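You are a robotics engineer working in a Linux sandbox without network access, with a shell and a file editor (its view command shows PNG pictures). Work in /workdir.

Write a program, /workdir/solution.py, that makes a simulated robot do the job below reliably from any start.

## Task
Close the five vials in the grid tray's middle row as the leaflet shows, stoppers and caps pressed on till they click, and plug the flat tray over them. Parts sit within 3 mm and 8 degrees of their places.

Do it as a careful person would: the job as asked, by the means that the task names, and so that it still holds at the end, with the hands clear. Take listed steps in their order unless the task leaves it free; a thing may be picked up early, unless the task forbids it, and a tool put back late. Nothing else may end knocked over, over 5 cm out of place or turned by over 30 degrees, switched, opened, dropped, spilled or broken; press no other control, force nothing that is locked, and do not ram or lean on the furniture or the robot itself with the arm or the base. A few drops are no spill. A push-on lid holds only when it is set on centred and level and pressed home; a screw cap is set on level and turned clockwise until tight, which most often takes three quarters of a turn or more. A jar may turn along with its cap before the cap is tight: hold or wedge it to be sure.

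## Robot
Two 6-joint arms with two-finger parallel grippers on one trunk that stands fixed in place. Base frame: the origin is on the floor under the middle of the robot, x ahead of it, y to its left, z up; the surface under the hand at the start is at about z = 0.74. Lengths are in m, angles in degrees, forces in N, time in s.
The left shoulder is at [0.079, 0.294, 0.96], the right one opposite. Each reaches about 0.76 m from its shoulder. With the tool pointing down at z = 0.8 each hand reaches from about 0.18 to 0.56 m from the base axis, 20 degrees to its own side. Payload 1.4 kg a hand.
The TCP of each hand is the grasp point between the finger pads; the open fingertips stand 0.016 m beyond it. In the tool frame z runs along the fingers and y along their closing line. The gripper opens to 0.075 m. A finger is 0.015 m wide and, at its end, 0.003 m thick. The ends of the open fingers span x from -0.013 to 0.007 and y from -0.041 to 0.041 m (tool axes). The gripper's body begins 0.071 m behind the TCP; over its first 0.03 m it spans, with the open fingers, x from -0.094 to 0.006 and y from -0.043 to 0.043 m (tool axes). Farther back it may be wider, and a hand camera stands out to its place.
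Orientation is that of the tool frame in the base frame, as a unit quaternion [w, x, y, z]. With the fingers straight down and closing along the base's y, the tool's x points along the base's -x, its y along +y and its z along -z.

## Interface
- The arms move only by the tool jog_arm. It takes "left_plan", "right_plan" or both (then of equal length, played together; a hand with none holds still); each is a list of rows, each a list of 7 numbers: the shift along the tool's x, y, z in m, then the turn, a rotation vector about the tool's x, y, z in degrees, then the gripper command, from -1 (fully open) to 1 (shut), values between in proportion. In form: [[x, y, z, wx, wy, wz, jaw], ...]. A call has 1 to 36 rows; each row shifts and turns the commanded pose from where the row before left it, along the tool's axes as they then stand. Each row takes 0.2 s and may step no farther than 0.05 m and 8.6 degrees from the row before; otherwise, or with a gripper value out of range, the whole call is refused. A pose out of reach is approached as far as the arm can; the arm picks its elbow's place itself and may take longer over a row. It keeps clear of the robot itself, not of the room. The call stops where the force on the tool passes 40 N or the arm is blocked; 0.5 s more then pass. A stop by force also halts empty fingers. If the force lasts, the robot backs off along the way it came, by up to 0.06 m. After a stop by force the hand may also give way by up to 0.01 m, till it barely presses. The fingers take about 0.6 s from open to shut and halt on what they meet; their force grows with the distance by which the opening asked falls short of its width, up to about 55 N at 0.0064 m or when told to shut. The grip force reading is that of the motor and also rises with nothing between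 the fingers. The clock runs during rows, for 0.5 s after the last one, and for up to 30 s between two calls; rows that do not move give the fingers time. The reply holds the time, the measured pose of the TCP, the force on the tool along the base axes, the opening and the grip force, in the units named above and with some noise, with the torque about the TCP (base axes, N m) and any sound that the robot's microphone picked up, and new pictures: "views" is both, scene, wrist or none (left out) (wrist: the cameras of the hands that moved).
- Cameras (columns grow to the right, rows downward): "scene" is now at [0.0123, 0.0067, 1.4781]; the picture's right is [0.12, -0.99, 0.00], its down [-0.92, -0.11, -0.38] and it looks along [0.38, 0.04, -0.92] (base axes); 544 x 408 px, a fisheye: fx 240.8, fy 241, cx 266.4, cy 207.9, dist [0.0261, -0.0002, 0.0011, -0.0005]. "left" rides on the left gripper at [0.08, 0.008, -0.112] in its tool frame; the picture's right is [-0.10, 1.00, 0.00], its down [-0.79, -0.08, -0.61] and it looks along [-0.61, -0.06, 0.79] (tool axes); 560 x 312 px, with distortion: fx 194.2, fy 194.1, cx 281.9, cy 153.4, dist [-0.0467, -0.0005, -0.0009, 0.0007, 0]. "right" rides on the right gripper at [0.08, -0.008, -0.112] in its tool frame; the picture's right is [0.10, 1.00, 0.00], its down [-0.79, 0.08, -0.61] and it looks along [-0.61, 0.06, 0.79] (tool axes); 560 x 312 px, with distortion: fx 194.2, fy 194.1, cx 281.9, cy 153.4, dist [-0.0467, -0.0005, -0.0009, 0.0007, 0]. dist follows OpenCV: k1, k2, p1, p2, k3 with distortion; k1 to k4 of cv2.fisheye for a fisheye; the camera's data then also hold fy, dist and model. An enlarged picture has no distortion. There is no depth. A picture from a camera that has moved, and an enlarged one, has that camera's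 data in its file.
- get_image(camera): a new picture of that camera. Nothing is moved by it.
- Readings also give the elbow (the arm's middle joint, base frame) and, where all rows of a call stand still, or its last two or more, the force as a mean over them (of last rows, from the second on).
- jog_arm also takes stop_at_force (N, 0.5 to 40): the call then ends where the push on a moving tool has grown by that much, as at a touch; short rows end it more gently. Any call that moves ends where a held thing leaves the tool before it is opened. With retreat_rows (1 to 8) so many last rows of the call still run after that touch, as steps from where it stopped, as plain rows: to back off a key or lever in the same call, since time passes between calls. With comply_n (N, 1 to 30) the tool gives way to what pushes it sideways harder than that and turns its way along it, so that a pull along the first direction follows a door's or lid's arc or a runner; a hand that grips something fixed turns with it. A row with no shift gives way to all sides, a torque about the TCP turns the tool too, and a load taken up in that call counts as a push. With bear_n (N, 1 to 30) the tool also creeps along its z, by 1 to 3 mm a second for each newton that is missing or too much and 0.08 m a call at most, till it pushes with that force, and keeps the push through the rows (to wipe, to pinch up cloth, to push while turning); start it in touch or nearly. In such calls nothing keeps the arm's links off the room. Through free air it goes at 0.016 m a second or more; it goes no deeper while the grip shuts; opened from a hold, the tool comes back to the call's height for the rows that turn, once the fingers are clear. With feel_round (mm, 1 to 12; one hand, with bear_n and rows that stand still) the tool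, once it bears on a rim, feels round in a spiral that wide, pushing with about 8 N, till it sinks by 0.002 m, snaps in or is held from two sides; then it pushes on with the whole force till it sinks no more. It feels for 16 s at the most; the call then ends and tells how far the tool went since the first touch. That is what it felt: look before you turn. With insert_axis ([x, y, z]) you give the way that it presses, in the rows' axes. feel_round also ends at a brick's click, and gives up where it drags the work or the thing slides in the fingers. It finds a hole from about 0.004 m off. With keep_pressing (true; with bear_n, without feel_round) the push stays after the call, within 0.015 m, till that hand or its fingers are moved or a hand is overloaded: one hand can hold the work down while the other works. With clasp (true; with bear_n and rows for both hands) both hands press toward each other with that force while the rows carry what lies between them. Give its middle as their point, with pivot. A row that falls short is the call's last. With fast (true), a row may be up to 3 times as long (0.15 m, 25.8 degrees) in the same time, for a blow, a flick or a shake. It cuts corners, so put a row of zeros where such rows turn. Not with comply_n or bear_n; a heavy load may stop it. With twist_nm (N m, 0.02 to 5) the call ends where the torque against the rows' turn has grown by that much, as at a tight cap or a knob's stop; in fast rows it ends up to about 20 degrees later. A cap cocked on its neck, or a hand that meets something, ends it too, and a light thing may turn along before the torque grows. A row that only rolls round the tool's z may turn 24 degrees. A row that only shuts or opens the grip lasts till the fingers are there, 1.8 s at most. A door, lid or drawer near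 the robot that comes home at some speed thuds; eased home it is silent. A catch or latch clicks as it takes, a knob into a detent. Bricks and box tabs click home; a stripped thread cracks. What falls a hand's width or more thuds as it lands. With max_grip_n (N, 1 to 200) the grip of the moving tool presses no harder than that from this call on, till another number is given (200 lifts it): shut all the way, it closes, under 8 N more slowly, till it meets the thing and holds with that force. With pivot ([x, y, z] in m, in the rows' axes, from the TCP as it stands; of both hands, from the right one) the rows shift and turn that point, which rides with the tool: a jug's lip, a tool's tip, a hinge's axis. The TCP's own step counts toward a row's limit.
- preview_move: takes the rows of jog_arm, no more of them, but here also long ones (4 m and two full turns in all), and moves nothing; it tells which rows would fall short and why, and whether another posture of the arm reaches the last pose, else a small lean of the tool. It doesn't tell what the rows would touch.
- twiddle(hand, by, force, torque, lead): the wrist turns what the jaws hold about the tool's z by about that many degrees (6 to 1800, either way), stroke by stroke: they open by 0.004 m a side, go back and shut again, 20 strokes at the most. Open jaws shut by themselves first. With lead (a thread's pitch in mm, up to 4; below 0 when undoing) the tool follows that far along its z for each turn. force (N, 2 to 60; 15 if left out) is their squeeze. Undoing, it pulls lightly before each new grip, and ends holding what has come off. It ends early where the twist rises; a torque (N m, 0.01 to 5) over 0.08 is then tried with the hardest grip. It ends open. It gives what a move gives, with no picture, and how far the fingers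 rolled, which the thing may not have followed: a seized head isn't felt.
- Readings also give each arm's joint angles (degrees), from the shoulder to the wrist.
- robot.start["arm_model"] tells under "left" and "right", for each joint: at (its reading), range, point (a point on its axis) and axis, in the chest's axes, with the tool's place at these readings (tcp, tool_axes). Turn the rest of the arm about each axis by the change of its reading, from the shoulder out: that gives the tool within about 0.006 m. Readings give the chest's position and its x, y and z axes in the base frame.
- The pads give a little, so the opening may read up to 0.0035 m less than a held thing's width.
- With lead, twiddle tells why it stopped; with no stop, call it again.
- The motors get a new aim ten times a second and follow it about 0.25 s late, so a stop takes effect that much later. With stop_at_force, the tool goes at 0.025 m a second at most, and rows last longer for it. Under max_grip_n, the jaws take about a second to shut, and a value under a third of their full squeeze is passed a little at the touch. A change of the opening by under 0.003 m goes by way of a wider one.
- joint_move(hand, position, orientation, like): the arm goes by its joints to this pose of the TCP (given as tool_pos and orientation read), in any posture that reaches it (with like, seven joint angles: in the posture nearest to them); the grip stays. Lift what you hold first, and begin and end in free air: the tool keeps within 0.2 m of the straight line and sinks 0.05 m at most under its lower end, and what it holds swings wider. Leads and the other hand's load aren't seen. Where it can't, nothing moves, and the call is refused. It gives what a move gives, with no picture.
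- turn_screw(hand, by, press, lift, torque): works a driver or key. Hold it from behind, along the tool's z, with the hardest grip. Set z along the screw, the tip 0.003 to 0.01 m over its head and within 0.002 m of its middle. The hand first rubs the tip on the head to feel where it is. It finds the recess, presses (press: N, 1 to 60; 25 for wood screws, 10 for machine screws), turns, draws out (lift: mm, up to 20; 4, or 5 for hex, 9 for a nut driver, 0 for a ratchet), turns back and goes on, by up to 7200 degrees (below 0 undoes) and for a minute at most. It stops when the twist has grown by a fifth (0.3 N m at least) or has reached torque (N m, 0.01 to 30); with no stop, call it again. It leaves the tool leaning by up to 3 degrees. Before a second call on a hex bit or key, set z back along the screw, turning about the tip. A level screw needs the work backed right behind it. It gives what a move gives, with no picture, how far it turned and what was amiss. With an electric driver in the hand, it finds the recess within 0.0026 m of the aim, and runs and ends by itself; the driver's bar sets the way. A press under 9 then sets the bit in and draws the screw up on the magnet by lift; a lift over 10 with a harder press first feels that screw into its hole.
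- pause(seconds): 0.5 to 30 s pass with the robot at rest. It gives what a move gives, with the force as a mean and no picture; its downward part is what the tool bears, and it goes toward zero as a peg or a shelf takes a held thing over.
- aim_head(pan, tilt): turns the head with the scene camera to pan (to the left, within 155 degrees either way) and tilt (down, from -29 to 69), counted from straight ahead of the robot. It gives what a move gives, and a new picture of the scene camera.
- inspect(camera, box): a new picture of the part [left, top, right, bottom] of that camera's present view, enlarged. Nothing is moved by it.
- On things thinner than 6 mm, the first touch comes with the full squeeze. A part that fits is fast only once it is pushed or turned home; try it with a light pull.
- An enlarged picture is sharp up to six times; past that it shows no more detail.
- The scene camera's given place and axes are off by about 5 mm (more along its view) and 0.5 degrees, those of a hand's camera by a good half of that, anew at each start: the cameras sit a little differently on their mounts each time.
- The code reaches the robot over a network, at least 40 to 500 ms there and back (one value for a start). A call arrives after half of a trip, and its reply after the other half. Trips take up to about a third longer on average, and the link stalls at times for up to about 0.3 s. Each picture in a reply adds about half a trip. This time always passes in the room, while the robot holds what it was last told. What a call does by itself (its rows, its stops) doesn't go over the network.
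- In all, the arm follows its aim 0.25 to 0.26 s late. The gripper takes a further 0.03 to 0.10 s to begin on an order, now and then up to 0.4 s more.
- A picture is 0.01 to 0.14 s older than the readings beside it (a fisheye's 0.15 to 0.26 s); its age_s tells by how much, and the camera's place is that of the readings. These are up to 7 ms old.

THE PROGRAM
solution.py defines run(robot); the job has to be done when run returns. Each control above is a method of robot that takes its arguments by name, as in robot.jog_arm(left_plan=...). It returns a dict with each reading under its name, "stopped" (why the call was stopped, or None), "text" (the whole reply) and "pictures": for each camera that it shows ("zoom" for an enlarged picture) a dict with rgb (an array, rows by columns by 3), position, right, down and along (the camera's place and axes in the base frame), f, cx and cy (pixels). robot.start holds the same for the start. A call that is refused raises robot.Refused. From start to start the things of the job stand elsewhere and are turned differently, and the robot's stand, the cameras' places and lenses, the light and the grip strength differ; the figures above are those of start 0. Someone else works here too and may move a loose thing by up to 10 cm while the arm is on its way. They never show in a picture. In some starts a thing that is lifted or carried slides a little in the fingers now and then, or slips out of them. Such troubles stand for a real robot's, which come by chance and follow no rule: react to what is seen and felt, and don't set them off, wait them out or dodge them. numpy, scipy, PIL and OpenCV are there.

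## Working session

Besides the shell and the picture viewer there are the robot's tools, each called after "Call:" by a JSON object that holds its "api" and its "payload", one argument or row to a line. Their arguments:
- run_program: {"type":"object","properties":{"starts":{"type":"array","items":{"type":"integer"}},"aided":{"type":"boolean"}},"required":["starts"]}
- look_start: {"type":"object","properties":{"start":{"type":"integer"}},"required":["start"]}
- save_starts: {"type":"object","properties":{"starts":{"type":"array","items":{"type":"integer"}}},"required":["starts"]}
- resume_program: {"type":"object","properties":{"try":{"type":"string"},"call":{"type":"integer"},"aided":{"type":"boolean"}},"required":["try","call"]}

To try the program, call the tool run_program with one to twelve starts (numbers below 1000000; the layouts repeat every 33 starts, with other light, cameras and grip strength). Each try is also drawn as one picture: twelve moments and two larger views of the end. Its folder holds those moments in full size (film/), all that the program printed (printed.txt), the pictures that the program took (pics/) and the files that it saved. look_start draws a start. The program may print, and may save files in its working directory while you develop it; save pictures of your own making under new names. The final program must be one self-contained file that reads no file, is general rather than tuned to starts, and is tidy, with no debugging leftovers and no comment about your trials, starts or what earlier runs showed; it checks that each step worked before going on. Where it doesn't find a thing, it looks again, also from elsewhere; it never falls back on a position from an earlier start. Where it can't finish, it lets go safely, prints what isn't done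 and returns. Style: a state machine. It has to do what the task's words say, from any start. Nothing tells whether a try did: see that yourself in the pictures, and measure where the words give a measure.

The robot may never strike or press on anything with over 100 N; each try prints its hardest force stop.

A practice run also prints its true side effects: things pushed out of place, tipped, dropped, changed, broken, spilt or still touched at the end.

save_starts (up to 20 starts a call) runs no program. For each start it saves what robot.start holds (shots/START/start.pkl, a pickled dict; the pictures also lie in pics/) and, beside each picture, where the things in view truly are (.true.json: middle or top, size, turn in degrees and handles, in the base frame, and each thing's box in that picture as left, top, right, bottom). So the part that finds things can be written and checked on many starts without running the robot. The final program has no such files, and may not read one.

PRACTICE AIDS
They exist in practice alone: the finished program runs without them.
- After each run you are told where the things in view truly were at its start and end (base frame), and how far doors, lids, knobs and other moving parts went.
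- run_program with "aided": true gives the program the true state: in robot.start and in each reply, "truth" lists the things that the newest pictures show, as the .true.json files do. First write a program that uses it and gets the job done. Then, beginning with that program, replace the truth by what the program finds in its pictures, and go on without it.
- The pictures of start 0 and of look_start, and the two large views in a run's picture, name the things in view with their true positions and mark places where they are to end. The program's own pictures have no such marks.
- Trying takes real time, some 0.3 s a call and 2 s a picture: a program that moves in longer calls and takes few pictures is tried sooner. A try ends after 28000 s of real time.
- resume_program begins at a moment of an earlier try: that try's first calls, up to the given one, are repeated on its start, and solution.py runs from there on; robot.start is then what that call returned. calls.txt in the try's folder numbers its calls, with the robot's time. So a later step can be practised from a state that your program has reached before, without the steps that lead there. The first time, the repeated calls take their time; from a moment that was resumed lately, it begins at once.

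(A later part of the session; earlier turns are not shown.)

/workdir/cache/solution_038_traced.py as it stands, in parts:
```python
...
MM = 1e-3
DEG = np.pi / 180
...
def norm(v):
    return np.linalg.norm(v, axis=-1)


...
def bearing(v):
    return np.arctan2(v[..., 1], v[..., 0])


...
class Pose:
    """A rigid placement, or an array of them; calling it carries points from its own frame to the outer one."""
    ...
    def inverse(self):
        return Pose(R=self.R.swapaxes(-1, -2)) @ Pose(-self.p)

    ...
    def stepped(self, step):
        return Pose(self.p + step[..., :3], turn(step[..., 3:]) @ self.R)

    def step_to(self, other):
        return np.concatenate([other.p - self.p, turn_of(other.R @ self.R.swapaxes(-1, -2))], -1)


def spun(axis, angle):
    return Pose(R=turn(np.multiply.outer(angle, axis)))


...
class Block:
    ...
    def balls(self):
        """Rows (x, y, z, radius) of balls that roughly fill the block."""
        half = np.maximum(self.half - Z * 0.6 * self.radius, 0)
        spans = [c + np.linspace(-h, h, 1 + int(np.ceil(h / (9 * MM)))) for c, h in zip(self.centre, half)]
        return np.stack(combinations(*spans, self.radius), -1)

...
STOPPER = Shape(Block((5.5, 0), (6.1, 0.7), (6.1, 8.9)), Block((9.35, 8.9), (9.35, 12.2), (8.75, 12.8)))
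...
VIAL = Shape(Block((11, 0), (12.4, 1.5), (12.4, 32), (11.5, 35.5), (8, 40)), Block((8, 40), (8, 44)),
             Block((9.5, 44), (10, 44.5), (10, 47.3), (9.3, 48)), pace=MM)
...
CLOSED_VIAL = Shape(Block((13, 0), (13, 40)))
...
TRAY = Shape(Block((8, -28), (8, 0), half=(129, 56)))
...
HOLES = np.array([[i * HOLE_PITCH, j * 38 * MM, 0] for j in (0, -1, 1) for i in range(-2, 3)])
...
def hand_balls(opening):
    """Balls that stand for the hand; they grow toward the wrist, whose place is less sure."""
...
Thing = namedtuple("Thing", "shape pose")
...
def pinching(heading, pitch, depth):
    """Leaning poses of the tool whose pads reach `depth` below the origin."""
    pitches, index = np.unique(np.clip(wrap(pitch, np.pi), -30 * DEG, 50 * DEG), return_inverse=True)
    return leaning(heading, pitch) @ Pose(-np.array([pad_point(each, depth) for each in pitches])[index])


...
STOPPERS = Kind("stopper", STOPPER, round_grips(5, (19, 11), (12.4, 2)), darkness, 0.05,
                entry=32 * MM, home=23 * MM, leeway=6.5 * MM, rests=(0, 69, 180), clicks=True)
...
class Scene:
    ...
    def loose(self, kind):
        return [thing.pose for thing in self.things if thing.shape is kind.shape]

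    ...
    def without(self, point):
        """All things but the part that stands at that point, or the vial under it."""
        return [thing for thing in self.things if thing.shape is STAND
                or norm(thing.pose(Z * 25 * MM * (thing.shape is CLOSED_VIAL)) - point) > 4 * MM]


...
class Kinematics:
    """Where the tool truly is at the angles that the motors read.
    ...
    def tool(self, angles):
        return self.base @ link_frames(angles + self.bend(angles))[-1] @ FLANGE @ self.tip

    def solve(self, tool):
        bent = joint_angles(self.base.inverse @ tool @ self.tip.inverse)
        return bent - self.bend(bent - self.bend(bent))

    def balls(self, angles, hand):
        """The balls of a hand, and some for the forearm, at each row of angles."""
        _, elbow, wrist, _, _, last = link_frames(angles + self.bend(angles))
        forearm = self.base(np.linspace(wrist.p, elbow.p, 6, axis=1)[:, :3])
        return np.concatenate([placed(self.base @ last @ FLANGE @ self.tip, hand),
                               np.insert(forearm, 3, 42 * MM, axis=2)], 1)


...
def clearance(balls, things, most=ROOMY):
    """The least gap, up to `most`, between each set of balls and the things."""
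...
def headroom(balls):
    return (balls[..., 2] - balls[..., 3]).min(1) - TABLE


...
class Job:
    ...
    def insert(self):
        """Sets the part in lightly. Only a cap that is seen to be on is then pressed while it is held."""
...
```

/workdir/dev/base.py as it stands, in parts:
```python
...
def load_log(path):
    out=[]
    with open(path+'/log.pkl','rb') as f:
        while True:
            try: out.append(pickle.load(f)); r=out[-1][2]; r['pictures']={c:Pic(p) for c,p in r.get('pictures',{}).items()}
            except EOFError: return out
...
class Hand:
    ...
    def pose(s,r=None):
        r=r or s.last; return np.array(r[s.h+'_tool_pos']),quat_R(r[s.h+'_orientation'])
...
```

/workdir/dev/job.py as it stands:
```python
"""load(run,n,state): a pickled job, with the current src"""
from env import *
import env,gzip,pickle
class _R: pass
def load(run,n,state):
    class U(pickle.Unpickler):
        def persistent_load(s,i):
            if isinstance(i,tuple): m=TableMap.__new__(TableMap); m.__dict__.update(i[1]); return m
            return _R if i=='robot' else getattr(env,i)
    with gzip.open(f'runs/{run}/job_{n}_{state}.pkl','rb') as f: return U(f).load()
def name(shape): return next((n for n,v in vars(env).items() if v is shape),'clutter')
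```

```bash
cd /workdir/dev && export OMP_NUM_THREADS=1 OPENBLAS_NUM_THREADS=1 && cat > t71.py <<'EOF'
from job import *
j=load('036_start52',58,'choose')
S=j.scene
for t in S.things: print(name(t.shape),t.pose.p*1e3,'%.0f'%(bearing(t.pose.R[:,0])/DEG),end='; ')
print()
p=max(S.loose(STOPPERS),key=lambda q:q.p[0]); print('part',p.p*1e3,'in tray',S.tray.inverse(p.p)*1e3,[norm((p.p-a.base)[:2]) for a in j.arms],[a.base for a in j.arms])
for a in j.arms: print(a.model.errors[:6]/DEG); a.model=Kinematics(a.base)
tray=S.tray
rest=[t for t in S.without(p.p) if t.shape is not TRAY]
for label,T in (('none',None),('as is',tray),('-20x',tray+-.02*X),('-40x',tray+-.04*X),('-80x',tray+-.08*X),('+40y',tray+.04*Y),('-40y',tray+-.04*Y)):
    things=rest+([Thing(TRAY,T)] if T is not None else [])
    for a in j.arms:
        out=[]
        for pitch in (45,48,50,52,54,56,58,60,65,70,75):
            h=bearing(p.p-a.base)+np.arange(-30,31,2.5)*DEG
            tools=pinching(h,pitch*DEG+0*h,5*MM)+(p.p+11*MM*Z)
            q=a.model.solve(tools); err=norm(a.model.tool(q).p-tools.p); b=a.model.balls(q,hand_balls(.033))
            g=clearance(b,things); ok=err<.0005
            if not ok.any(): out.append('%d:far %.0f'%(pitch,err.min()*1e3)); continue
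            i=np.where(ok,g+.0002*q[:,2]/DEG,-9).argmax()
            out.append('%d:e%.0f g%.0f'%(pitch,q[i,2]/DEG,g[i]*1e3))
        print(label,a.side,*out)
EOF
python3 t71.py; cd ..; python3 -c "
import sys; sys.path.insert(0,'dev')
from base import load_log
L=load_log('runs/036_start52'); m=L[0][2]['arm_model']['left']; print(m['at'],m['range'])"; cp runs/036_start52/film/00_0s.png pics/a.png
```

```text
TRUNK [0. 0. 0.] 0; TRAY [620.6 -66.7 768. ] 90; LEAFLET [749.1  -6.1 740. ] 0; COVER [ 564.1 -414.3  742.9] -5; STAND [ 644.7 -322.6  740. ] 0; CAP [408.2 -91.6 740. ] -0; CAP [ 427.4 -216.4  740. ] -0; CAP [438.3  74.4 740. ] 0; CAP [443.9  18.5 740. ] 0; CAP [ 626.  -237.8  740. ] 0; VIAL [450.8 187.9 740. ] -0; VIAL [516.1  20.8 740. ] -0; VIAL [582.3 263.5 740. ] 0; VIAL [603.7 186.4 740. ] -0; VIAL [690.  168.4 740. ] -0; STOPPER [ 392.5 -170.6  740. ] 0; STOPPER [ 500.6 -144.1  740. ] 0; STOPPER [518.  -97.5 740. ] 0; STOPPER [661.6 217.9 740. ] -0; STOPPER [715.1   8.5 740. ] -0; clutter [ 479.2 -594.8  740. ] -52; clutter [ 479.6 -523.3  740. ] -49; clutter [ 555.  -630.1  740. ] -49; clutter [ 554.5 -558.   740. ] -46; clutter [ 556.9 -492.3  740. ] -43; clutter [ 653.6 -506.4  740. ] -39; clutter [ 675.3 -606.5  740. ] -43; clutter [ 837.5 -613.8  740. ] 0; 
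part [715.1   8.5 740. ] in tray [ 74.7 -94.9 -28. ] [np.float64(0.717128776572063), np.float64(0.7242154508554335)] [array([0.1, 0.3, 1. ]), array([ 0.1, -0.3,  1. ])]
[ 0.   0.1 -0.3  0.8  0.8  2. ]
[ 0.4 -0.7 -0.2 -1.  -1.   2.8]
none left 45:far 35 48:far 24 50:far 18 52:far 11 54:far 5 56:e-70 g22 58:e-59 g22 60:e-52 g23 65:e-42 g23 70:e-37 g24 75:e-33 g24
none right 45:far 42 48:far 31 50:far 25 52:far 18 54:far 12 56:far 6 58:e-77 g23 60:e-65 g24 65:e-51 g25 70:e-46 g26 75:e-40 g25
as is left 45:far 35 48:far 24 50:far 18 52:far 11 54:far 5 56:e-76 g-6 58:e-60 g-6 60:e-53 g-7 65:e-42 g-8 70:e-35 g-9 75:e-31 g-13
as is right 45:far 42 48:far 31 50:far 25 52:far 18 54:far 12 56:far 6 58:e-76 g-22 60:e-60 g-23 65:e-47 g-22 70:e-40 g-27 75:e-35 g-23
-20x left 45:far 35 48:far 24 50:far 18 52:far 11 54:far 5 56:e-76 g-3 58:e-62 g3 60:e-54 g2 65:e-42 g-2 70:e-36 g-6 75:e-31 g-10
-20x right 45:far 42 48:far 31 50:far 25 52:far 18 54:far 12 56:far 6 58:e-74 g-24 60:e-60 g-23 65:e-47 g-22 70:e-40 g-27 75:e-35 g-23
-40x left 45:far 35 48:far 24 50:far 18 52:far 11 54:far 5 56:e-76 g-3 58:e-64 g9 60:e-56 g7 65:e-43 g2 70:e-37 g-3 75:e-32 g-6
-40x right 45:far 42 48:far 31 50:far 25 52:far 18 54:far 12 56:far 6 58:e-74 g-24 60:e-60 g-23 65:e-47 g-22 70:e-40 g-27 75:e-35 g-23
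-80x left 45:far 35 48:far 24 50:far 18 52:far 11 54:far 5 56:e-76 g-3 58:e-69 g14 60:e-62 g17 65:e-48 g17 70:e-41 g15 75:e-50 g9
-80x right 45:far 42 48:far 31 50:far 25 52:far 18 54:far 12 56:far 6 58:e-74 g-24 60:e-60 g-23 65:e-64 g-8 70:e-71 g10 75:e-58 g8
+40y left 45:far 35 48:far 24 50:far 18 52:far 11 54:far 5 56:e-68 g-23 58:e-69 g-18 60:e-67 g-12 65:e-64 g-8 70:e-52 g-9 75:e-43 g-13
+40y right 45:far 42 48:far 31 50:far 25 52:far 18 54:far 12 56:far 6 58:e-76 g-22 60:e-60 g-23 65:e-47 g-22 70:e-40 g-27 75:e-35 g-23
-40y left 45:far 35 48:far 24 50:far 18 52:far 11 54:far 5 56:e-70 g-3 58:e-60 g-3 60:e-53 g-3 65:e-41 g-6 70:e-35 g-9 75:e-31 g-13
-40y right 45:far 42 48:far 31 50:far 25 52:far 18 54:far 12 56:far 6 58:e-76 g-22 60:e-60 g-23 65:e-47 g-22 70:e-40 g-27 75:e-35 g-23
[-26.15, 5.83, 0.0, 102.82, 71.82, 90.51, -25.51] [[-148.0, 173.0], [-88.0, 118.0], [0.0, 0.0], [2.0, 175.0], [-88.0, 88.0], [2.0, 178.0], [-118.0, 118.0]]
```

View /workdir/pics/a.png

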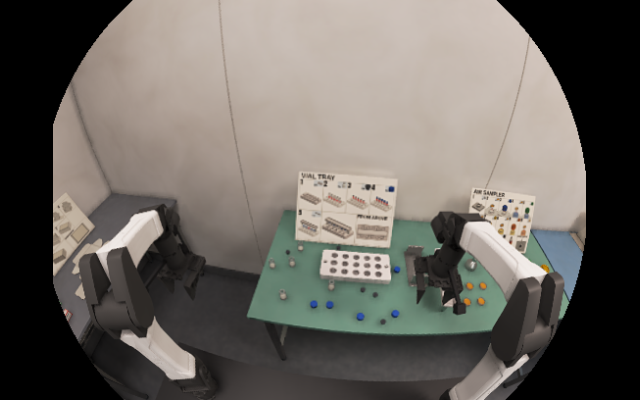

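```bash
cd /workdir/dev && export OMP_NUM_THREADS=1 OPENBLAS_NUM_THREADS=1 && cat > t72.py <<'EOF'
from job import *
j=load('036_start52',58,'choose')
S=j.scene
p=max(S.loose(STOPPERS),key=lambda q:q.p[0])
tray=S.tray
rest=[t for t in S.without(p.p) if t.shape not in (TRAY,VIAL,STOPPER)]
def dragged(tray,hole,shift):
    for _ in range(10):
        r=np.cross(Z,tray(hole)-tray.p)/.08; v=shift/10; v=v-r*(r@v)/(1+r@r)
        tray=tray.stepped(np.r_[v,Z*(r@v)/.08])
    return tray
holes=HOLES[5:]; front=holes[tray(holes)[:,0]<tray.p[0]]; front=front[np.argsort(-tray(front)[:,1])]
a=j.arms[0]; a.model=Kinematics(a.base)
for label,T in (('as is',tray),('end -45x',dragged(tray,front[0],-.045*X)),('end -40x-25y',dragged(tray,front[0],-.04*X-.025*Y)),('2nd -45x',dragged(tray,front[1],-.045*X)),('mid -30-30',dragged(tray,front[2],-.03*X-.03*Y))):
    things=rest+[Thing(TRAY,T)]+[Thing(CLOSED_VIAL,T@Pose(h)) for h in HOLES[:5]]
    print(label,tray.step_to(T)[:2]*1e3,'%.1f'%(tray.step_to(T)[5]/DEG))
    for roll in (-50,-40,-30,-20,20,30,40,50):
        out=[]
        for pitch in (52.5,55,57.5,60,62.5,65):
            h=bearing(p.p-a.base)+np.arange(-30,31,2.5)*DEG
            tools=pinching(h,pitch*DEG+0*h,3*MM)@spun(Z,roll*DEG)+(p.p+11*MM*Z)
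            q=a.model.solve(tools); err=norm(a.model.tool(q).p-tools.p); hand=hand_balls(.033); b=a.model.balls(q,hand)
            g=clearance(b,things); ok=err<.0005
            if not ok.any(): out.append('%.1f:far %.0f'%(pitch,err.min()*1e3)); continue
            i=np.where(ok,np.minimum(g,.006)+.0004*q[:,2]/DEG,-9).argmax()
            out.append('%.1f:e%.0f g%.0f tip%.0f body%.0f'%(pitch,q[i,2]/DEG,g[i]*1e3,headroom(b[:,np.flatnonzero(hand[:,2]>-.03)])[i]*1e3,headroom(b[:,np.flatnonzero(hand[:,2]<-.03)])[i]*1e3))
        print('  ',roll,*out,sep=' | ')
EOF
python3 t72.py
```

```text
as is [0. 0.] 0.0
   | -50 | 52.5:e-63 g-12 tip-3 body16 | 55.0:e-53 g-14 tip-4 body14 | 57.5:e-60 g-10 tip-4 body11 | 60.0:e-42 g-16 tip-4 body9 | 62.5:e-39 g-16 tip-4 body4 | 65.0:e-36 g-16 tip-5 body-2
   | -40 | 52.5:e-77 g-10 tip-2 body19 | 55.0:e-58 g-11 tip-2 body15 | 57.5:e-50 g-16 tip-3 body9 | 60.0:e-45 g-16 tip-3 body2 | 62.5:e-40 g-16 tip-3 body-5 | 65.0:e-37 g-19 tip-3 body-12
   | -30 | 52.5:far 4 | 55.0:e-63 g-16 tip-1 body9 | 57.5:e-53 g-16 tip-1 body2 | 60.0:e-47 g-16 tip-1 body-5 | 62.5:e-42 g-19 tip-1 body-12 | 65.0:e-67 g-5 tip-1 body-19
   | -20 | 52.5:far 7 | 55.0:e-71 g-17 tip1 body5 | 57.5:e-58 g-16 tip1 body-2 | 60.0:e-74 g-5 tip1 body-9 | 62.5:e-59 g-5 tip1 body-16 | 65.0:e-52 g-5 tip1 body-23
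   | 20 | 52.5:far 7 | 55.0:e-69 g-8 tip1 body5 | 57.5:e-56 g-8 tip1 body-2 | 60.0:e-49 g-10 tip1 body-9 | 62.5:e-44 g-12 tip1 body-16 | 65.0:e-40 g-14 tip1 body-23
   | 30 | 52.5:far 4 | 55.0:e-64 g-10 tip-1 body9 | 57.5:e-53 g-12 tip-1 body2 | 60.0:e-47 g-14 tip-1 body-5 | 62.5:e-42 g-16 tip-1 body-12 | 65.0:e-38 g-17 tip-1 body-19
   | 40 | 52.5:e-77 g-11 tip-2 body19 | 55.0:e-58 g-13 tip-2 body15 | 57.5:e-50 g-15 tip-3 body9 | 60.0:e-45 g-16 tip-3 body2 | 62.5:e-40 g-16 tip-3 body-5 | 65.0:e-37 g-13 tip-3 body-12
   | 50 | 52.5:e-63 g-14 tip-3 body16 | 55.0:e-55 g-15 tip-4 body14 | 57.5:e-47 g-16 tip-4 body11 | 60.0:e-42 g-15 tip-4 body9 | 62.5:e-38 g-13 tip-4 body4 | 65.0:e-39 g-14 tip-5 body-2
end -45x [-25.2  11.4] 13.7
   | -50 | 52.5:e-67 g-10 tip-3 body16 | 55.0:e-55 g-9 tip-4 body14 | 57.5:e-48 g-11 tip-4 body11 | 60.0:e-42 g-17 tip-4 body9 | 62.5:e-38 g-24 tip-4 body4 | 65.0:e-35 g-24 tip-5 body-2
   | -40 | 52.5:e-77 g-10 tip-2 body19 | 55.0:e-58 g-13 tip-2 body15 | 57.5:e-50 g-19 tip-3 body9 | 60.0:e-45 g-24 tip-3 body2 | 62.5:e-40 g-24 tip-3 body-5 | 65.0:e-37 g-24 tip-3 body-12
   | -30 | 52.5:far 4 | 55.0:e-63 g-19 tip-1 body9 | 57.5:e-53 g-23 tip-1 body2 | 60.0:e-47 g-24 tip-1 body-5 | 62.5:e-42 g-23 tip-1 body-12 | 65.0:e-38 g-25 tip-1 body-19
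   | -20 | 52.5:far 7 | 55.0:e-69 g-23 tip1 body5 | 57.5:e-56 g-23 tip1 body-2 | 60.0:e-52 g-22 tip1 body-9 | 62.5:e-65 g-11 tip1 body-16 | 65.0:e-73 g-1 tip1 body-23
   | 20 | 52.5:far 7 | 55.0:e-69 g1 tip1 body5 | 57.5:e-56 g-1 tip1 body-2 | 60.0:e-49 g-4 tip1 body-9 | 62.5:e-57 g2 tip1 body-16 | 65.0:e-46 g-2 tip1 body-23
   | 30 | 52.5:far 4 | 55.0:e-68 g-1 tip-1 body9 | 57.5:e-64 g3 tip-1 body2 | 60.0:e-52 g0 tip-1 body-5 | 62.5:e-43 g-4 tip-1 body-12 | 65.0:e-38 g-7 tip-1 body-19
   | 40 | 52.5:e-77 g-2 tip-2 body19 | 55.0:e-61 g3 tip-2 body15 | 57.5:e-51 g-1 tip-3 body9 | 60.0:e-55 g0 tip-3 body2 | 62.5:e-50 g0 tip-3 body-5 | 65.0:e-46 g-1 tip-3 body-12
   | 50 | 52.5:e-63 g2 tip-3 body16 | 55.0:e-53 g-2 tip-4 body14 | 57.5:e-56 g3 tip-4 body11 | 60.0:e-50 g2 tip-4 body9 | 62.5:e-42 g-2 tip-4 body4 | 65.0:e-37 g-6 tip-5 body-2
end -40x-25y [-16.4 -10.7] 16.6
   | -50 | 52.5:e-63 g-8 tip-3 body16 | 55.0:e-53 g-11 tip-4 body14 | 57.5:e-47 g-11 tip-4 body11 | 60.0:e-42 g-17 tip-4 body9 | 62.5:e-65 g-8 tip-4 body4 | 65.0:e-53 g-14 tip-5 body-2
   | -40 | 52.5:e-77 g-16 tip-2 body19 | 55.0:e-59 g-13 tip-2 body15 | 57.5:e-50 g-19 tip-3 body9 | 60.0:e-57 g-13 tip-3 body2 | 62.5:e-46 g-19 tip-3 body-5 | 65.0:e-62 g-7 tip-3 body-12
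   | -30 | 52.5:far 4 | 55.0:e-63 g-19 tip-1 body9 | 57.5:e-60 g-16 tip-1 body2 | 60.0:e-67 g-8 tip-1 body-5 | 62.5:e-71 g2 tip-1 body-12 | 65.0:e-67 g7 tip-1 body-19
   | -20 | 52.5:far 7 | 55.0:e-71 g-17 tip1 body5 | 57.5:e-68 g-8 tip1 body-2 | 60.0:e-64 g2 tip1 body-9 | 62.5:e-59 g7 tip1 body-16 | 65.0:e-52 g7 tip1 body-23
   | 20 | 52.5:far 7 | 55.0:e-69 g1 tip1 body5 | 57.5:e-56 g-1 tip1 body-2 | 60.0:e-61 g2 tip1 body-9 | 62.5:e-53 g2 tip1 body-16 | 65.0:e-46 g-1 tip1 body-23
   | 30 | 52.5:far 4 | 55.0:e-68 g-0 tip-1 body9 | 57.5:e-60 g3 tip-1 body2 | 60.0:e-50 g0 tip-1 body-5 | 62.5:e-43 g-3 tip-1 body-12 | 65.0:e-50 g-2 tip-1 body-19
   | 40 | 52.5:e-77 g-1 tip-2 body19 | 55.0:e-59 g3 tip-2 body15 | 57.5:e-50 g-1 tip-3 body9 | 60.0:e-55 g3 tip-3 body2 | 62.5:e-50 g2 tip-3 body-5 | 65.0:e-46 g1 tip-3 body-12
   | 50 | 52.5:e-63 g2 tip-3 body16 | 55.0:e-62 g3 tip-4 body14 | 57.5:e-56 g4 tip-4 body11 | 60.0:e-48 g2 tip-4 body9 | 62.5:e-41 g-2 tip-4 body4 | 65.0:e-42 g-2 tip-5 body-2
2nd -45x [-37.5   7.7] 10.6
   | -50 | 52.5:e-64 g-15 tip-3 body16 | 55.0:e-59 g-14 tip-4 body14 | 57.5:e-50 g-14 tip-4 body11 | 60.0:e-43 g-17 tip-4 body9 | 62.5:e-38 g-24 tip-4 body4 | 65.0:e-35 g-24 tip-5 body-2
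   | -40 | 52.5:e-77 g-14 tip-2 body19 | 55.0:e-59 g-13 tip-2 body15 | 57.5:e-50 g-19 tip-3 body9 | 60.0:e-45 g-24 tip-3 body2 | 62.5:e-40 g-24 tip-3 body-5 | 65.0:e-37 g-24 tip-3 body-12
   | -30 | 52.5:far 4 | 55.0:e-63 g-19 tip-1 body9 | 57.5:e-53 g-23 tip-1 body2 | 60.0:e-47 g-24 tip-1 body-5 | 62.5:e-42 g-23 tip-1 body-12 | 65.0:e-67 g-14 tip-1 body-19
   | -20 | 52.5:far 7 | 55.0:e-69 g-23 tip1 body5 | 57.5:e-56 g-23 tip1 body-2 | 60.0:e-52 g-22 tip1 body-9 | 62.5:e-65 g-9 tip1 body-16 | 65.0:e-73 g1 tip1 body-23
   | 20 | 52.5:far 7 | 55.0:e-69 g5 tip1 body5 | 57.5:e-59 g5 tip1 body-2 | 60.0:e-53 g6 tip1 body-9 | 62.5:e-44 g3 tip1 body-16 | 65.0:e-40 g-1 tip1 body-23
   | 30 | 52.5:far 4 | 55.0:e-64 g6 tip-1 body9 | 57.5:e-53 g4 tip-1 body2 | 60.0:e-47 g0 tip-1 body-5 | 62.5:e-55 g3 tip-1 body-12 | 65.0:e-50 g3 tip-1 body-19
   | 40 | 52.5:e-77 g6 tip-2 body19 | 55.0:e-58 g3 tip-2 body15 | 57.5:e-60 g5 tip-3 body9 | 60.0:e-55 g7 tip-3 body2 | 62.5:e-47 g4 tip-3 body-5 | 65.0:e-40 g-1 tip-3 body-12
   | 50 | 52.5:e-68 g7 tip-3 body16 | 55.0:e-59 g7 tip-4 body14 | 57.5:e-51 g6 tip-4 body11 | 60.0:e-50 g5 tip-4 body9 | 62.5:e-46 g3 tip-4 body4 | 65.0:e-42 g1 tip-5 body-2
mid -30-30 [-30.3 -24.9] 7.7
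   | -50 | 52.5:e-63 g-14 tip-3 body16 | 55.0:e-67 g-7 tip-4 body14 | 57.5:e-51 g-11 tip-4 body11 | 60.0:e-68 g-2 tip-4 body9 | 62.5:e-54 g-8 tip-4 body4 | 65.0:e-65 g-5 tip-5 body-2
   | -40 | 52.5:e-77 g-20 tip-2 body19 | 55.0:e-59 g-13 tip-2 body15 | 57.5:e-68 g-6 tip-3 body9 | 60.0:e-53 g-13 tip-3 body2 | 62.5:e-64 g-2 tip-3 body-5 | 65.0:e-62 g4 tip-3 body-12
   | -30 | 52.5:far 4 | 55.0:e-73 g-9 tip-1 body9 | 57.5:e-69 g-10 tip-1 body2 | 60.0:e-67 g3 tip-1 body-5 | 62.5:e-62 g9 tip-1 body-12 | 65.0:e-55 g9 tip-1 body-19
   | -20 | 52.5:far 7 | 55.0:e-69 g-16 tip1 body5 | 57.5:e-68 g3 tip1 body-2 | 60.0:e-60 g9 tip1 body-9 | 62.5:e-52 g9 tip1 body-16 | 65.0:e-47 g9 tip1 body-23
   | 20 | 52.5:far 7 | 55.0:e-69 g2 tip1 body5 | 57.5:e-57 g-1 tip1 body-2 | 60.0:e-57 g2 tip1 body-9 | 62.5:e-53 g3 tip1 body-16 | 65.0:e-43 g-1 tip1 body-23
   | 30 | 52.5:far 4 | 55.0:e-68 g2 tip-1 body9 | 57.5:e-60 g4 tip-1 body2 | 60.0:e-49 g0 tip-1 body-5 | 62.5:e-42 g-3 tip-1 body-12 | 65.0:e-50 g2 tip-1 body-19
   | 40 | 52.5:e-77 g1 tip-2 body19 | 55.0:e-58 g2 tip-2 body15 | 57.5:e-64 g6 tip-3 body9 | 60.0:e-52 g3 tip-3 body2 | 62.5:e-50 g3 tip-3 body-5 | 65.0:e-43 g1 tip-3 body-12
   | 50 | 52.5:e-63 g2 tip-3 body16 | 55.0:e-62 g4 tip-4 body14 | 57.5:e-56 g5 tip-4 body11 | 60.0:e-46 g1 tip-4 body9 | 62.5:e-40 g-2 tip-4 body4 | 65.0:e-42 g-0 tip-5 body-2
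```

```bash
cd /workdir && cp -r src cache/src_038 && sed -n '/^class Scene/,$p' src/27_survey.py && sed -n '/^class Pose/,/^def spun/p;/^class Shape/,/^class Cloud/p' src/10_geometry.py | head -150; grep -n -A4 '^def leaning\|^def combinations\|^def both_ways\|^def placed' src/10_geometry.py; head -22 src/10_geometry.py
```

```text
class Scene:
    """What stands on the table, as the head camera shows it. `stacks` counts the parts on each of the five seats."""

    def __init__(self, views, stacks):
        self.map = chart = TableMap(views)
        self.things = [Thing(TRUNK, Pose())]
        self.tray = chart.find_tray(chart.ON_TABLE)
        self.white = np.median(chart.value(chart.light + chart.red, self.tray((HOLES[1:5] + HOLES[5:9]) / 2)))
        self.add(TRAY, self.tray)
        for seat in np.flatnonzero(stacks):
            self.add(CLOSED_VIAL, self.tray @ Pose(HOLES[seat]))
        views[0].hide(TRAY, self.tray, 0)
        self.add(LEAFLET, find_leaflet(views[0], self.tray), 4)
        cover = chart.find_cover(self.white)
        self.add(COVER, cover)
        self.add(STAND, chart.find_stand(cover))
        self.things += chart.find_parts()
        self.things += chart.find_clutter()

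    def add(self, shape, pose, border=2):
        if pose is not None:
            self.things.append(Thing(shape, pose))
            self.map.hide(shape, pose, border)

    def loose(self, kind):
        return [thing.pose for thing in self.things if thing.shape is kind.shape]

    def hiding_places(self, kind):
        """Where a part may be: where one was seen, at patches of its colour, on the grid tray, or round about."""
        spots = [self.map.on_level(spot, TABLE) for spot in self.map.spots(kind, 2.5)] if kind in SMALL_PARTS else []
        y, x = combinations(np.linspace(0.36, -0.36, 5), [-0.22, -0.08, 0.06])
        return [*(pose.p for pose in self.loose(kind)), *(spot for spot in spots if norm(spot - self.tray.p) < 0.45),
                *self.tray(SOCKETS / 2), *np.c_[x, y, 0 * x + TABLE - TRAY_TOP] + self.tray.p]

    def replace(self, shape, pose):
        """Puts a part in the place of whatever loose thing was taken to be there."""
        sure, inside = {TRAY, STAND, COVER, CLOSED_VIAL} - {shape}, pose(shape.balls[:, :3])
        self.things = [Thing(shape, pose)] + [thing for thing in self.things if thing.shape in sure
                                              or thing.shape.distance(thing.pose.inverse(inside)).min() > 3 * MM]

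    def without(self, point):
        """All things but the part that stands at that point, or the vial under it."""
        return [thing for thing in self.things if thing.shape is STAND
                or norm(thing.pose(Z * 25 * MM * (thing.shape is CLOSED_VIAL)) - point) > 4 * MM]
class Pose:
    """A rigid placement, or an array of them; calling it carries points from its own frame to the outer one."""

    def __init__(self, p=(0.0, 0.0, 0.0), R=np.eye(3)):
        count = np.broadcast_shapes(np.shape(p)[:-1], np.shape(R)[:-2])
        self.p, self.R = np.zeros(count + (3,)) + p, np.zeros(count + (3, 3)) + R

    @staticmethod
    def stack(poses):
        return Pose(np.concatenate([pose.p.reshape(-1, 3) for pose in poses]),
                    np.concatenate([pose.R.reshape(-1, 3, 3) for pose in poses]))

    def __call__(self, points):
        return points @ self.R.swapaxes(-1, -2) + (self.p if np.ndim(points) == 1 else self.p[..., None, :])

    def __matmul__(self, other):
        return Pose((self.R @ other.p[..., None])[..., 0] + self.p, self.R @ other.R)

    def __add__(self, shift):
        return Pose(self.p + shift, self.R)

    def __getitem__(self, index):
        return Pose(self.p[index], self.R[index])

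    def __len__(self):
        return len(self.p)

    @property
    def inverse(self):
        return Pose(R=self.R.swapaxes(-1, -2)) @ Pose(-self.p)

    @property
    def axis(self):
        return self.R[..., 2]

    @property
    def tilt(self):
        return np.arccos(np.clip(self.R[..., 2, 2], -1, 1))

    def stepped(self, step):
        return Pose(self.p + step[..., :3], turn(step[..., 3:]) @ self.R)

    def step_to(self, other):
        return np.concatenate([other.p - self.p, turn_of(other.R @ self.R.swapaxes(-1, -2))], -1)


def spun(axis, angle):
class Shape:
    """A union of blocks."""

    def __init__(self, *blocks, pace=0.7 * MM):
        self.blocks, self.pace = blocks, pace
        self.points = np.concatenate([block.points for block in blocks])
        self.centre = (self.points.min(0) + self.points.max(0)) / 2
        self.size = norm(self.points - self.centre).max()
        self.height = self.points[:, 2].max()
        self.balls = np.concatenate([block.balls() for block in blocks])

    def distance(self, points):
        return np.min([block.distance(points) for block in self.blocks], 0)

    def nearest(self, point):
        return point.clip(self.points.min(0), self.points.max(0))

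    def outline(self, eye):
        """Points and normals of the silhouette as seen from `eye`."""
        rims = [block.rim(eye) for block in self.blocks]
        parts = []
        for corners, normals in rims:
            sides = np.roll(corners, -1, 0) - corners
            ends = np.cumsum(norm(sides))
            along = np.arange(self.pace / 2, ends[-1], self.pace)
            side = np.searchsorted(ends, along)
            points = corners[side] + sides[side] + unit(sides[side]) * (along - ends[side])[:, None]
            free = np.all([((points + 0.1 * MM * normals[side] - eye) @ other.T).max(1) > 0 for _, other in rims], 0)
            parts.append((points[free], normals[side[free]]))
        return joined(parts)


class Cloud:
53:def combinations(*values):
54-    """One flat array for each list of values; together they run through every combination."""
55-    return [each.ravel() for each in np.meshgrid(*values, indexing="ij")]
56-
57-
--
118:def leaning(heading, pitch):
119-    """The tool with a level closing line and the fingers `pitch` off straight down, toward `heading`."""
120-    return spun(Z, heading) @ spun(Y, np.pi - pitch)
121-
122-
--
293:def both_ways(most, pace):
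294-    """Zero, and then steps to either side."""
295-    return np.r_[0, np.outer(np.arange(pace, 1.001 * most, pace), [1, -1]).ravel()]
296-
297-
--
421:def placed(pose, balls):
422-    centres = pose(balls[:, :3])
423-    return np.concatenate([centres, np.broadcast_to(balls[:, 3:], centres[..., :1].shape)], -1)
424-
425-
"""Closes five vials in the grid tray's middle row and plugs the cover tray over them."""
import itertools
import re
from collections import namedtuple
from contextlib import suppress
from dataclasses import dataclass
from enum import Enum, auto
from functools import partial

import cv2
import numpy as np
from scipy.ndimage import map_coordinates, minimum_filter1d
from scipy.optimize import linear_sum_assignment
from scipy.spatial.distance import cdist
from scipy.spatial.transform import Rotation

MM = 1e-3
DEG = np.pi / 180
X, Y, Z = np.eye(3)
TABLE = 0.74
```

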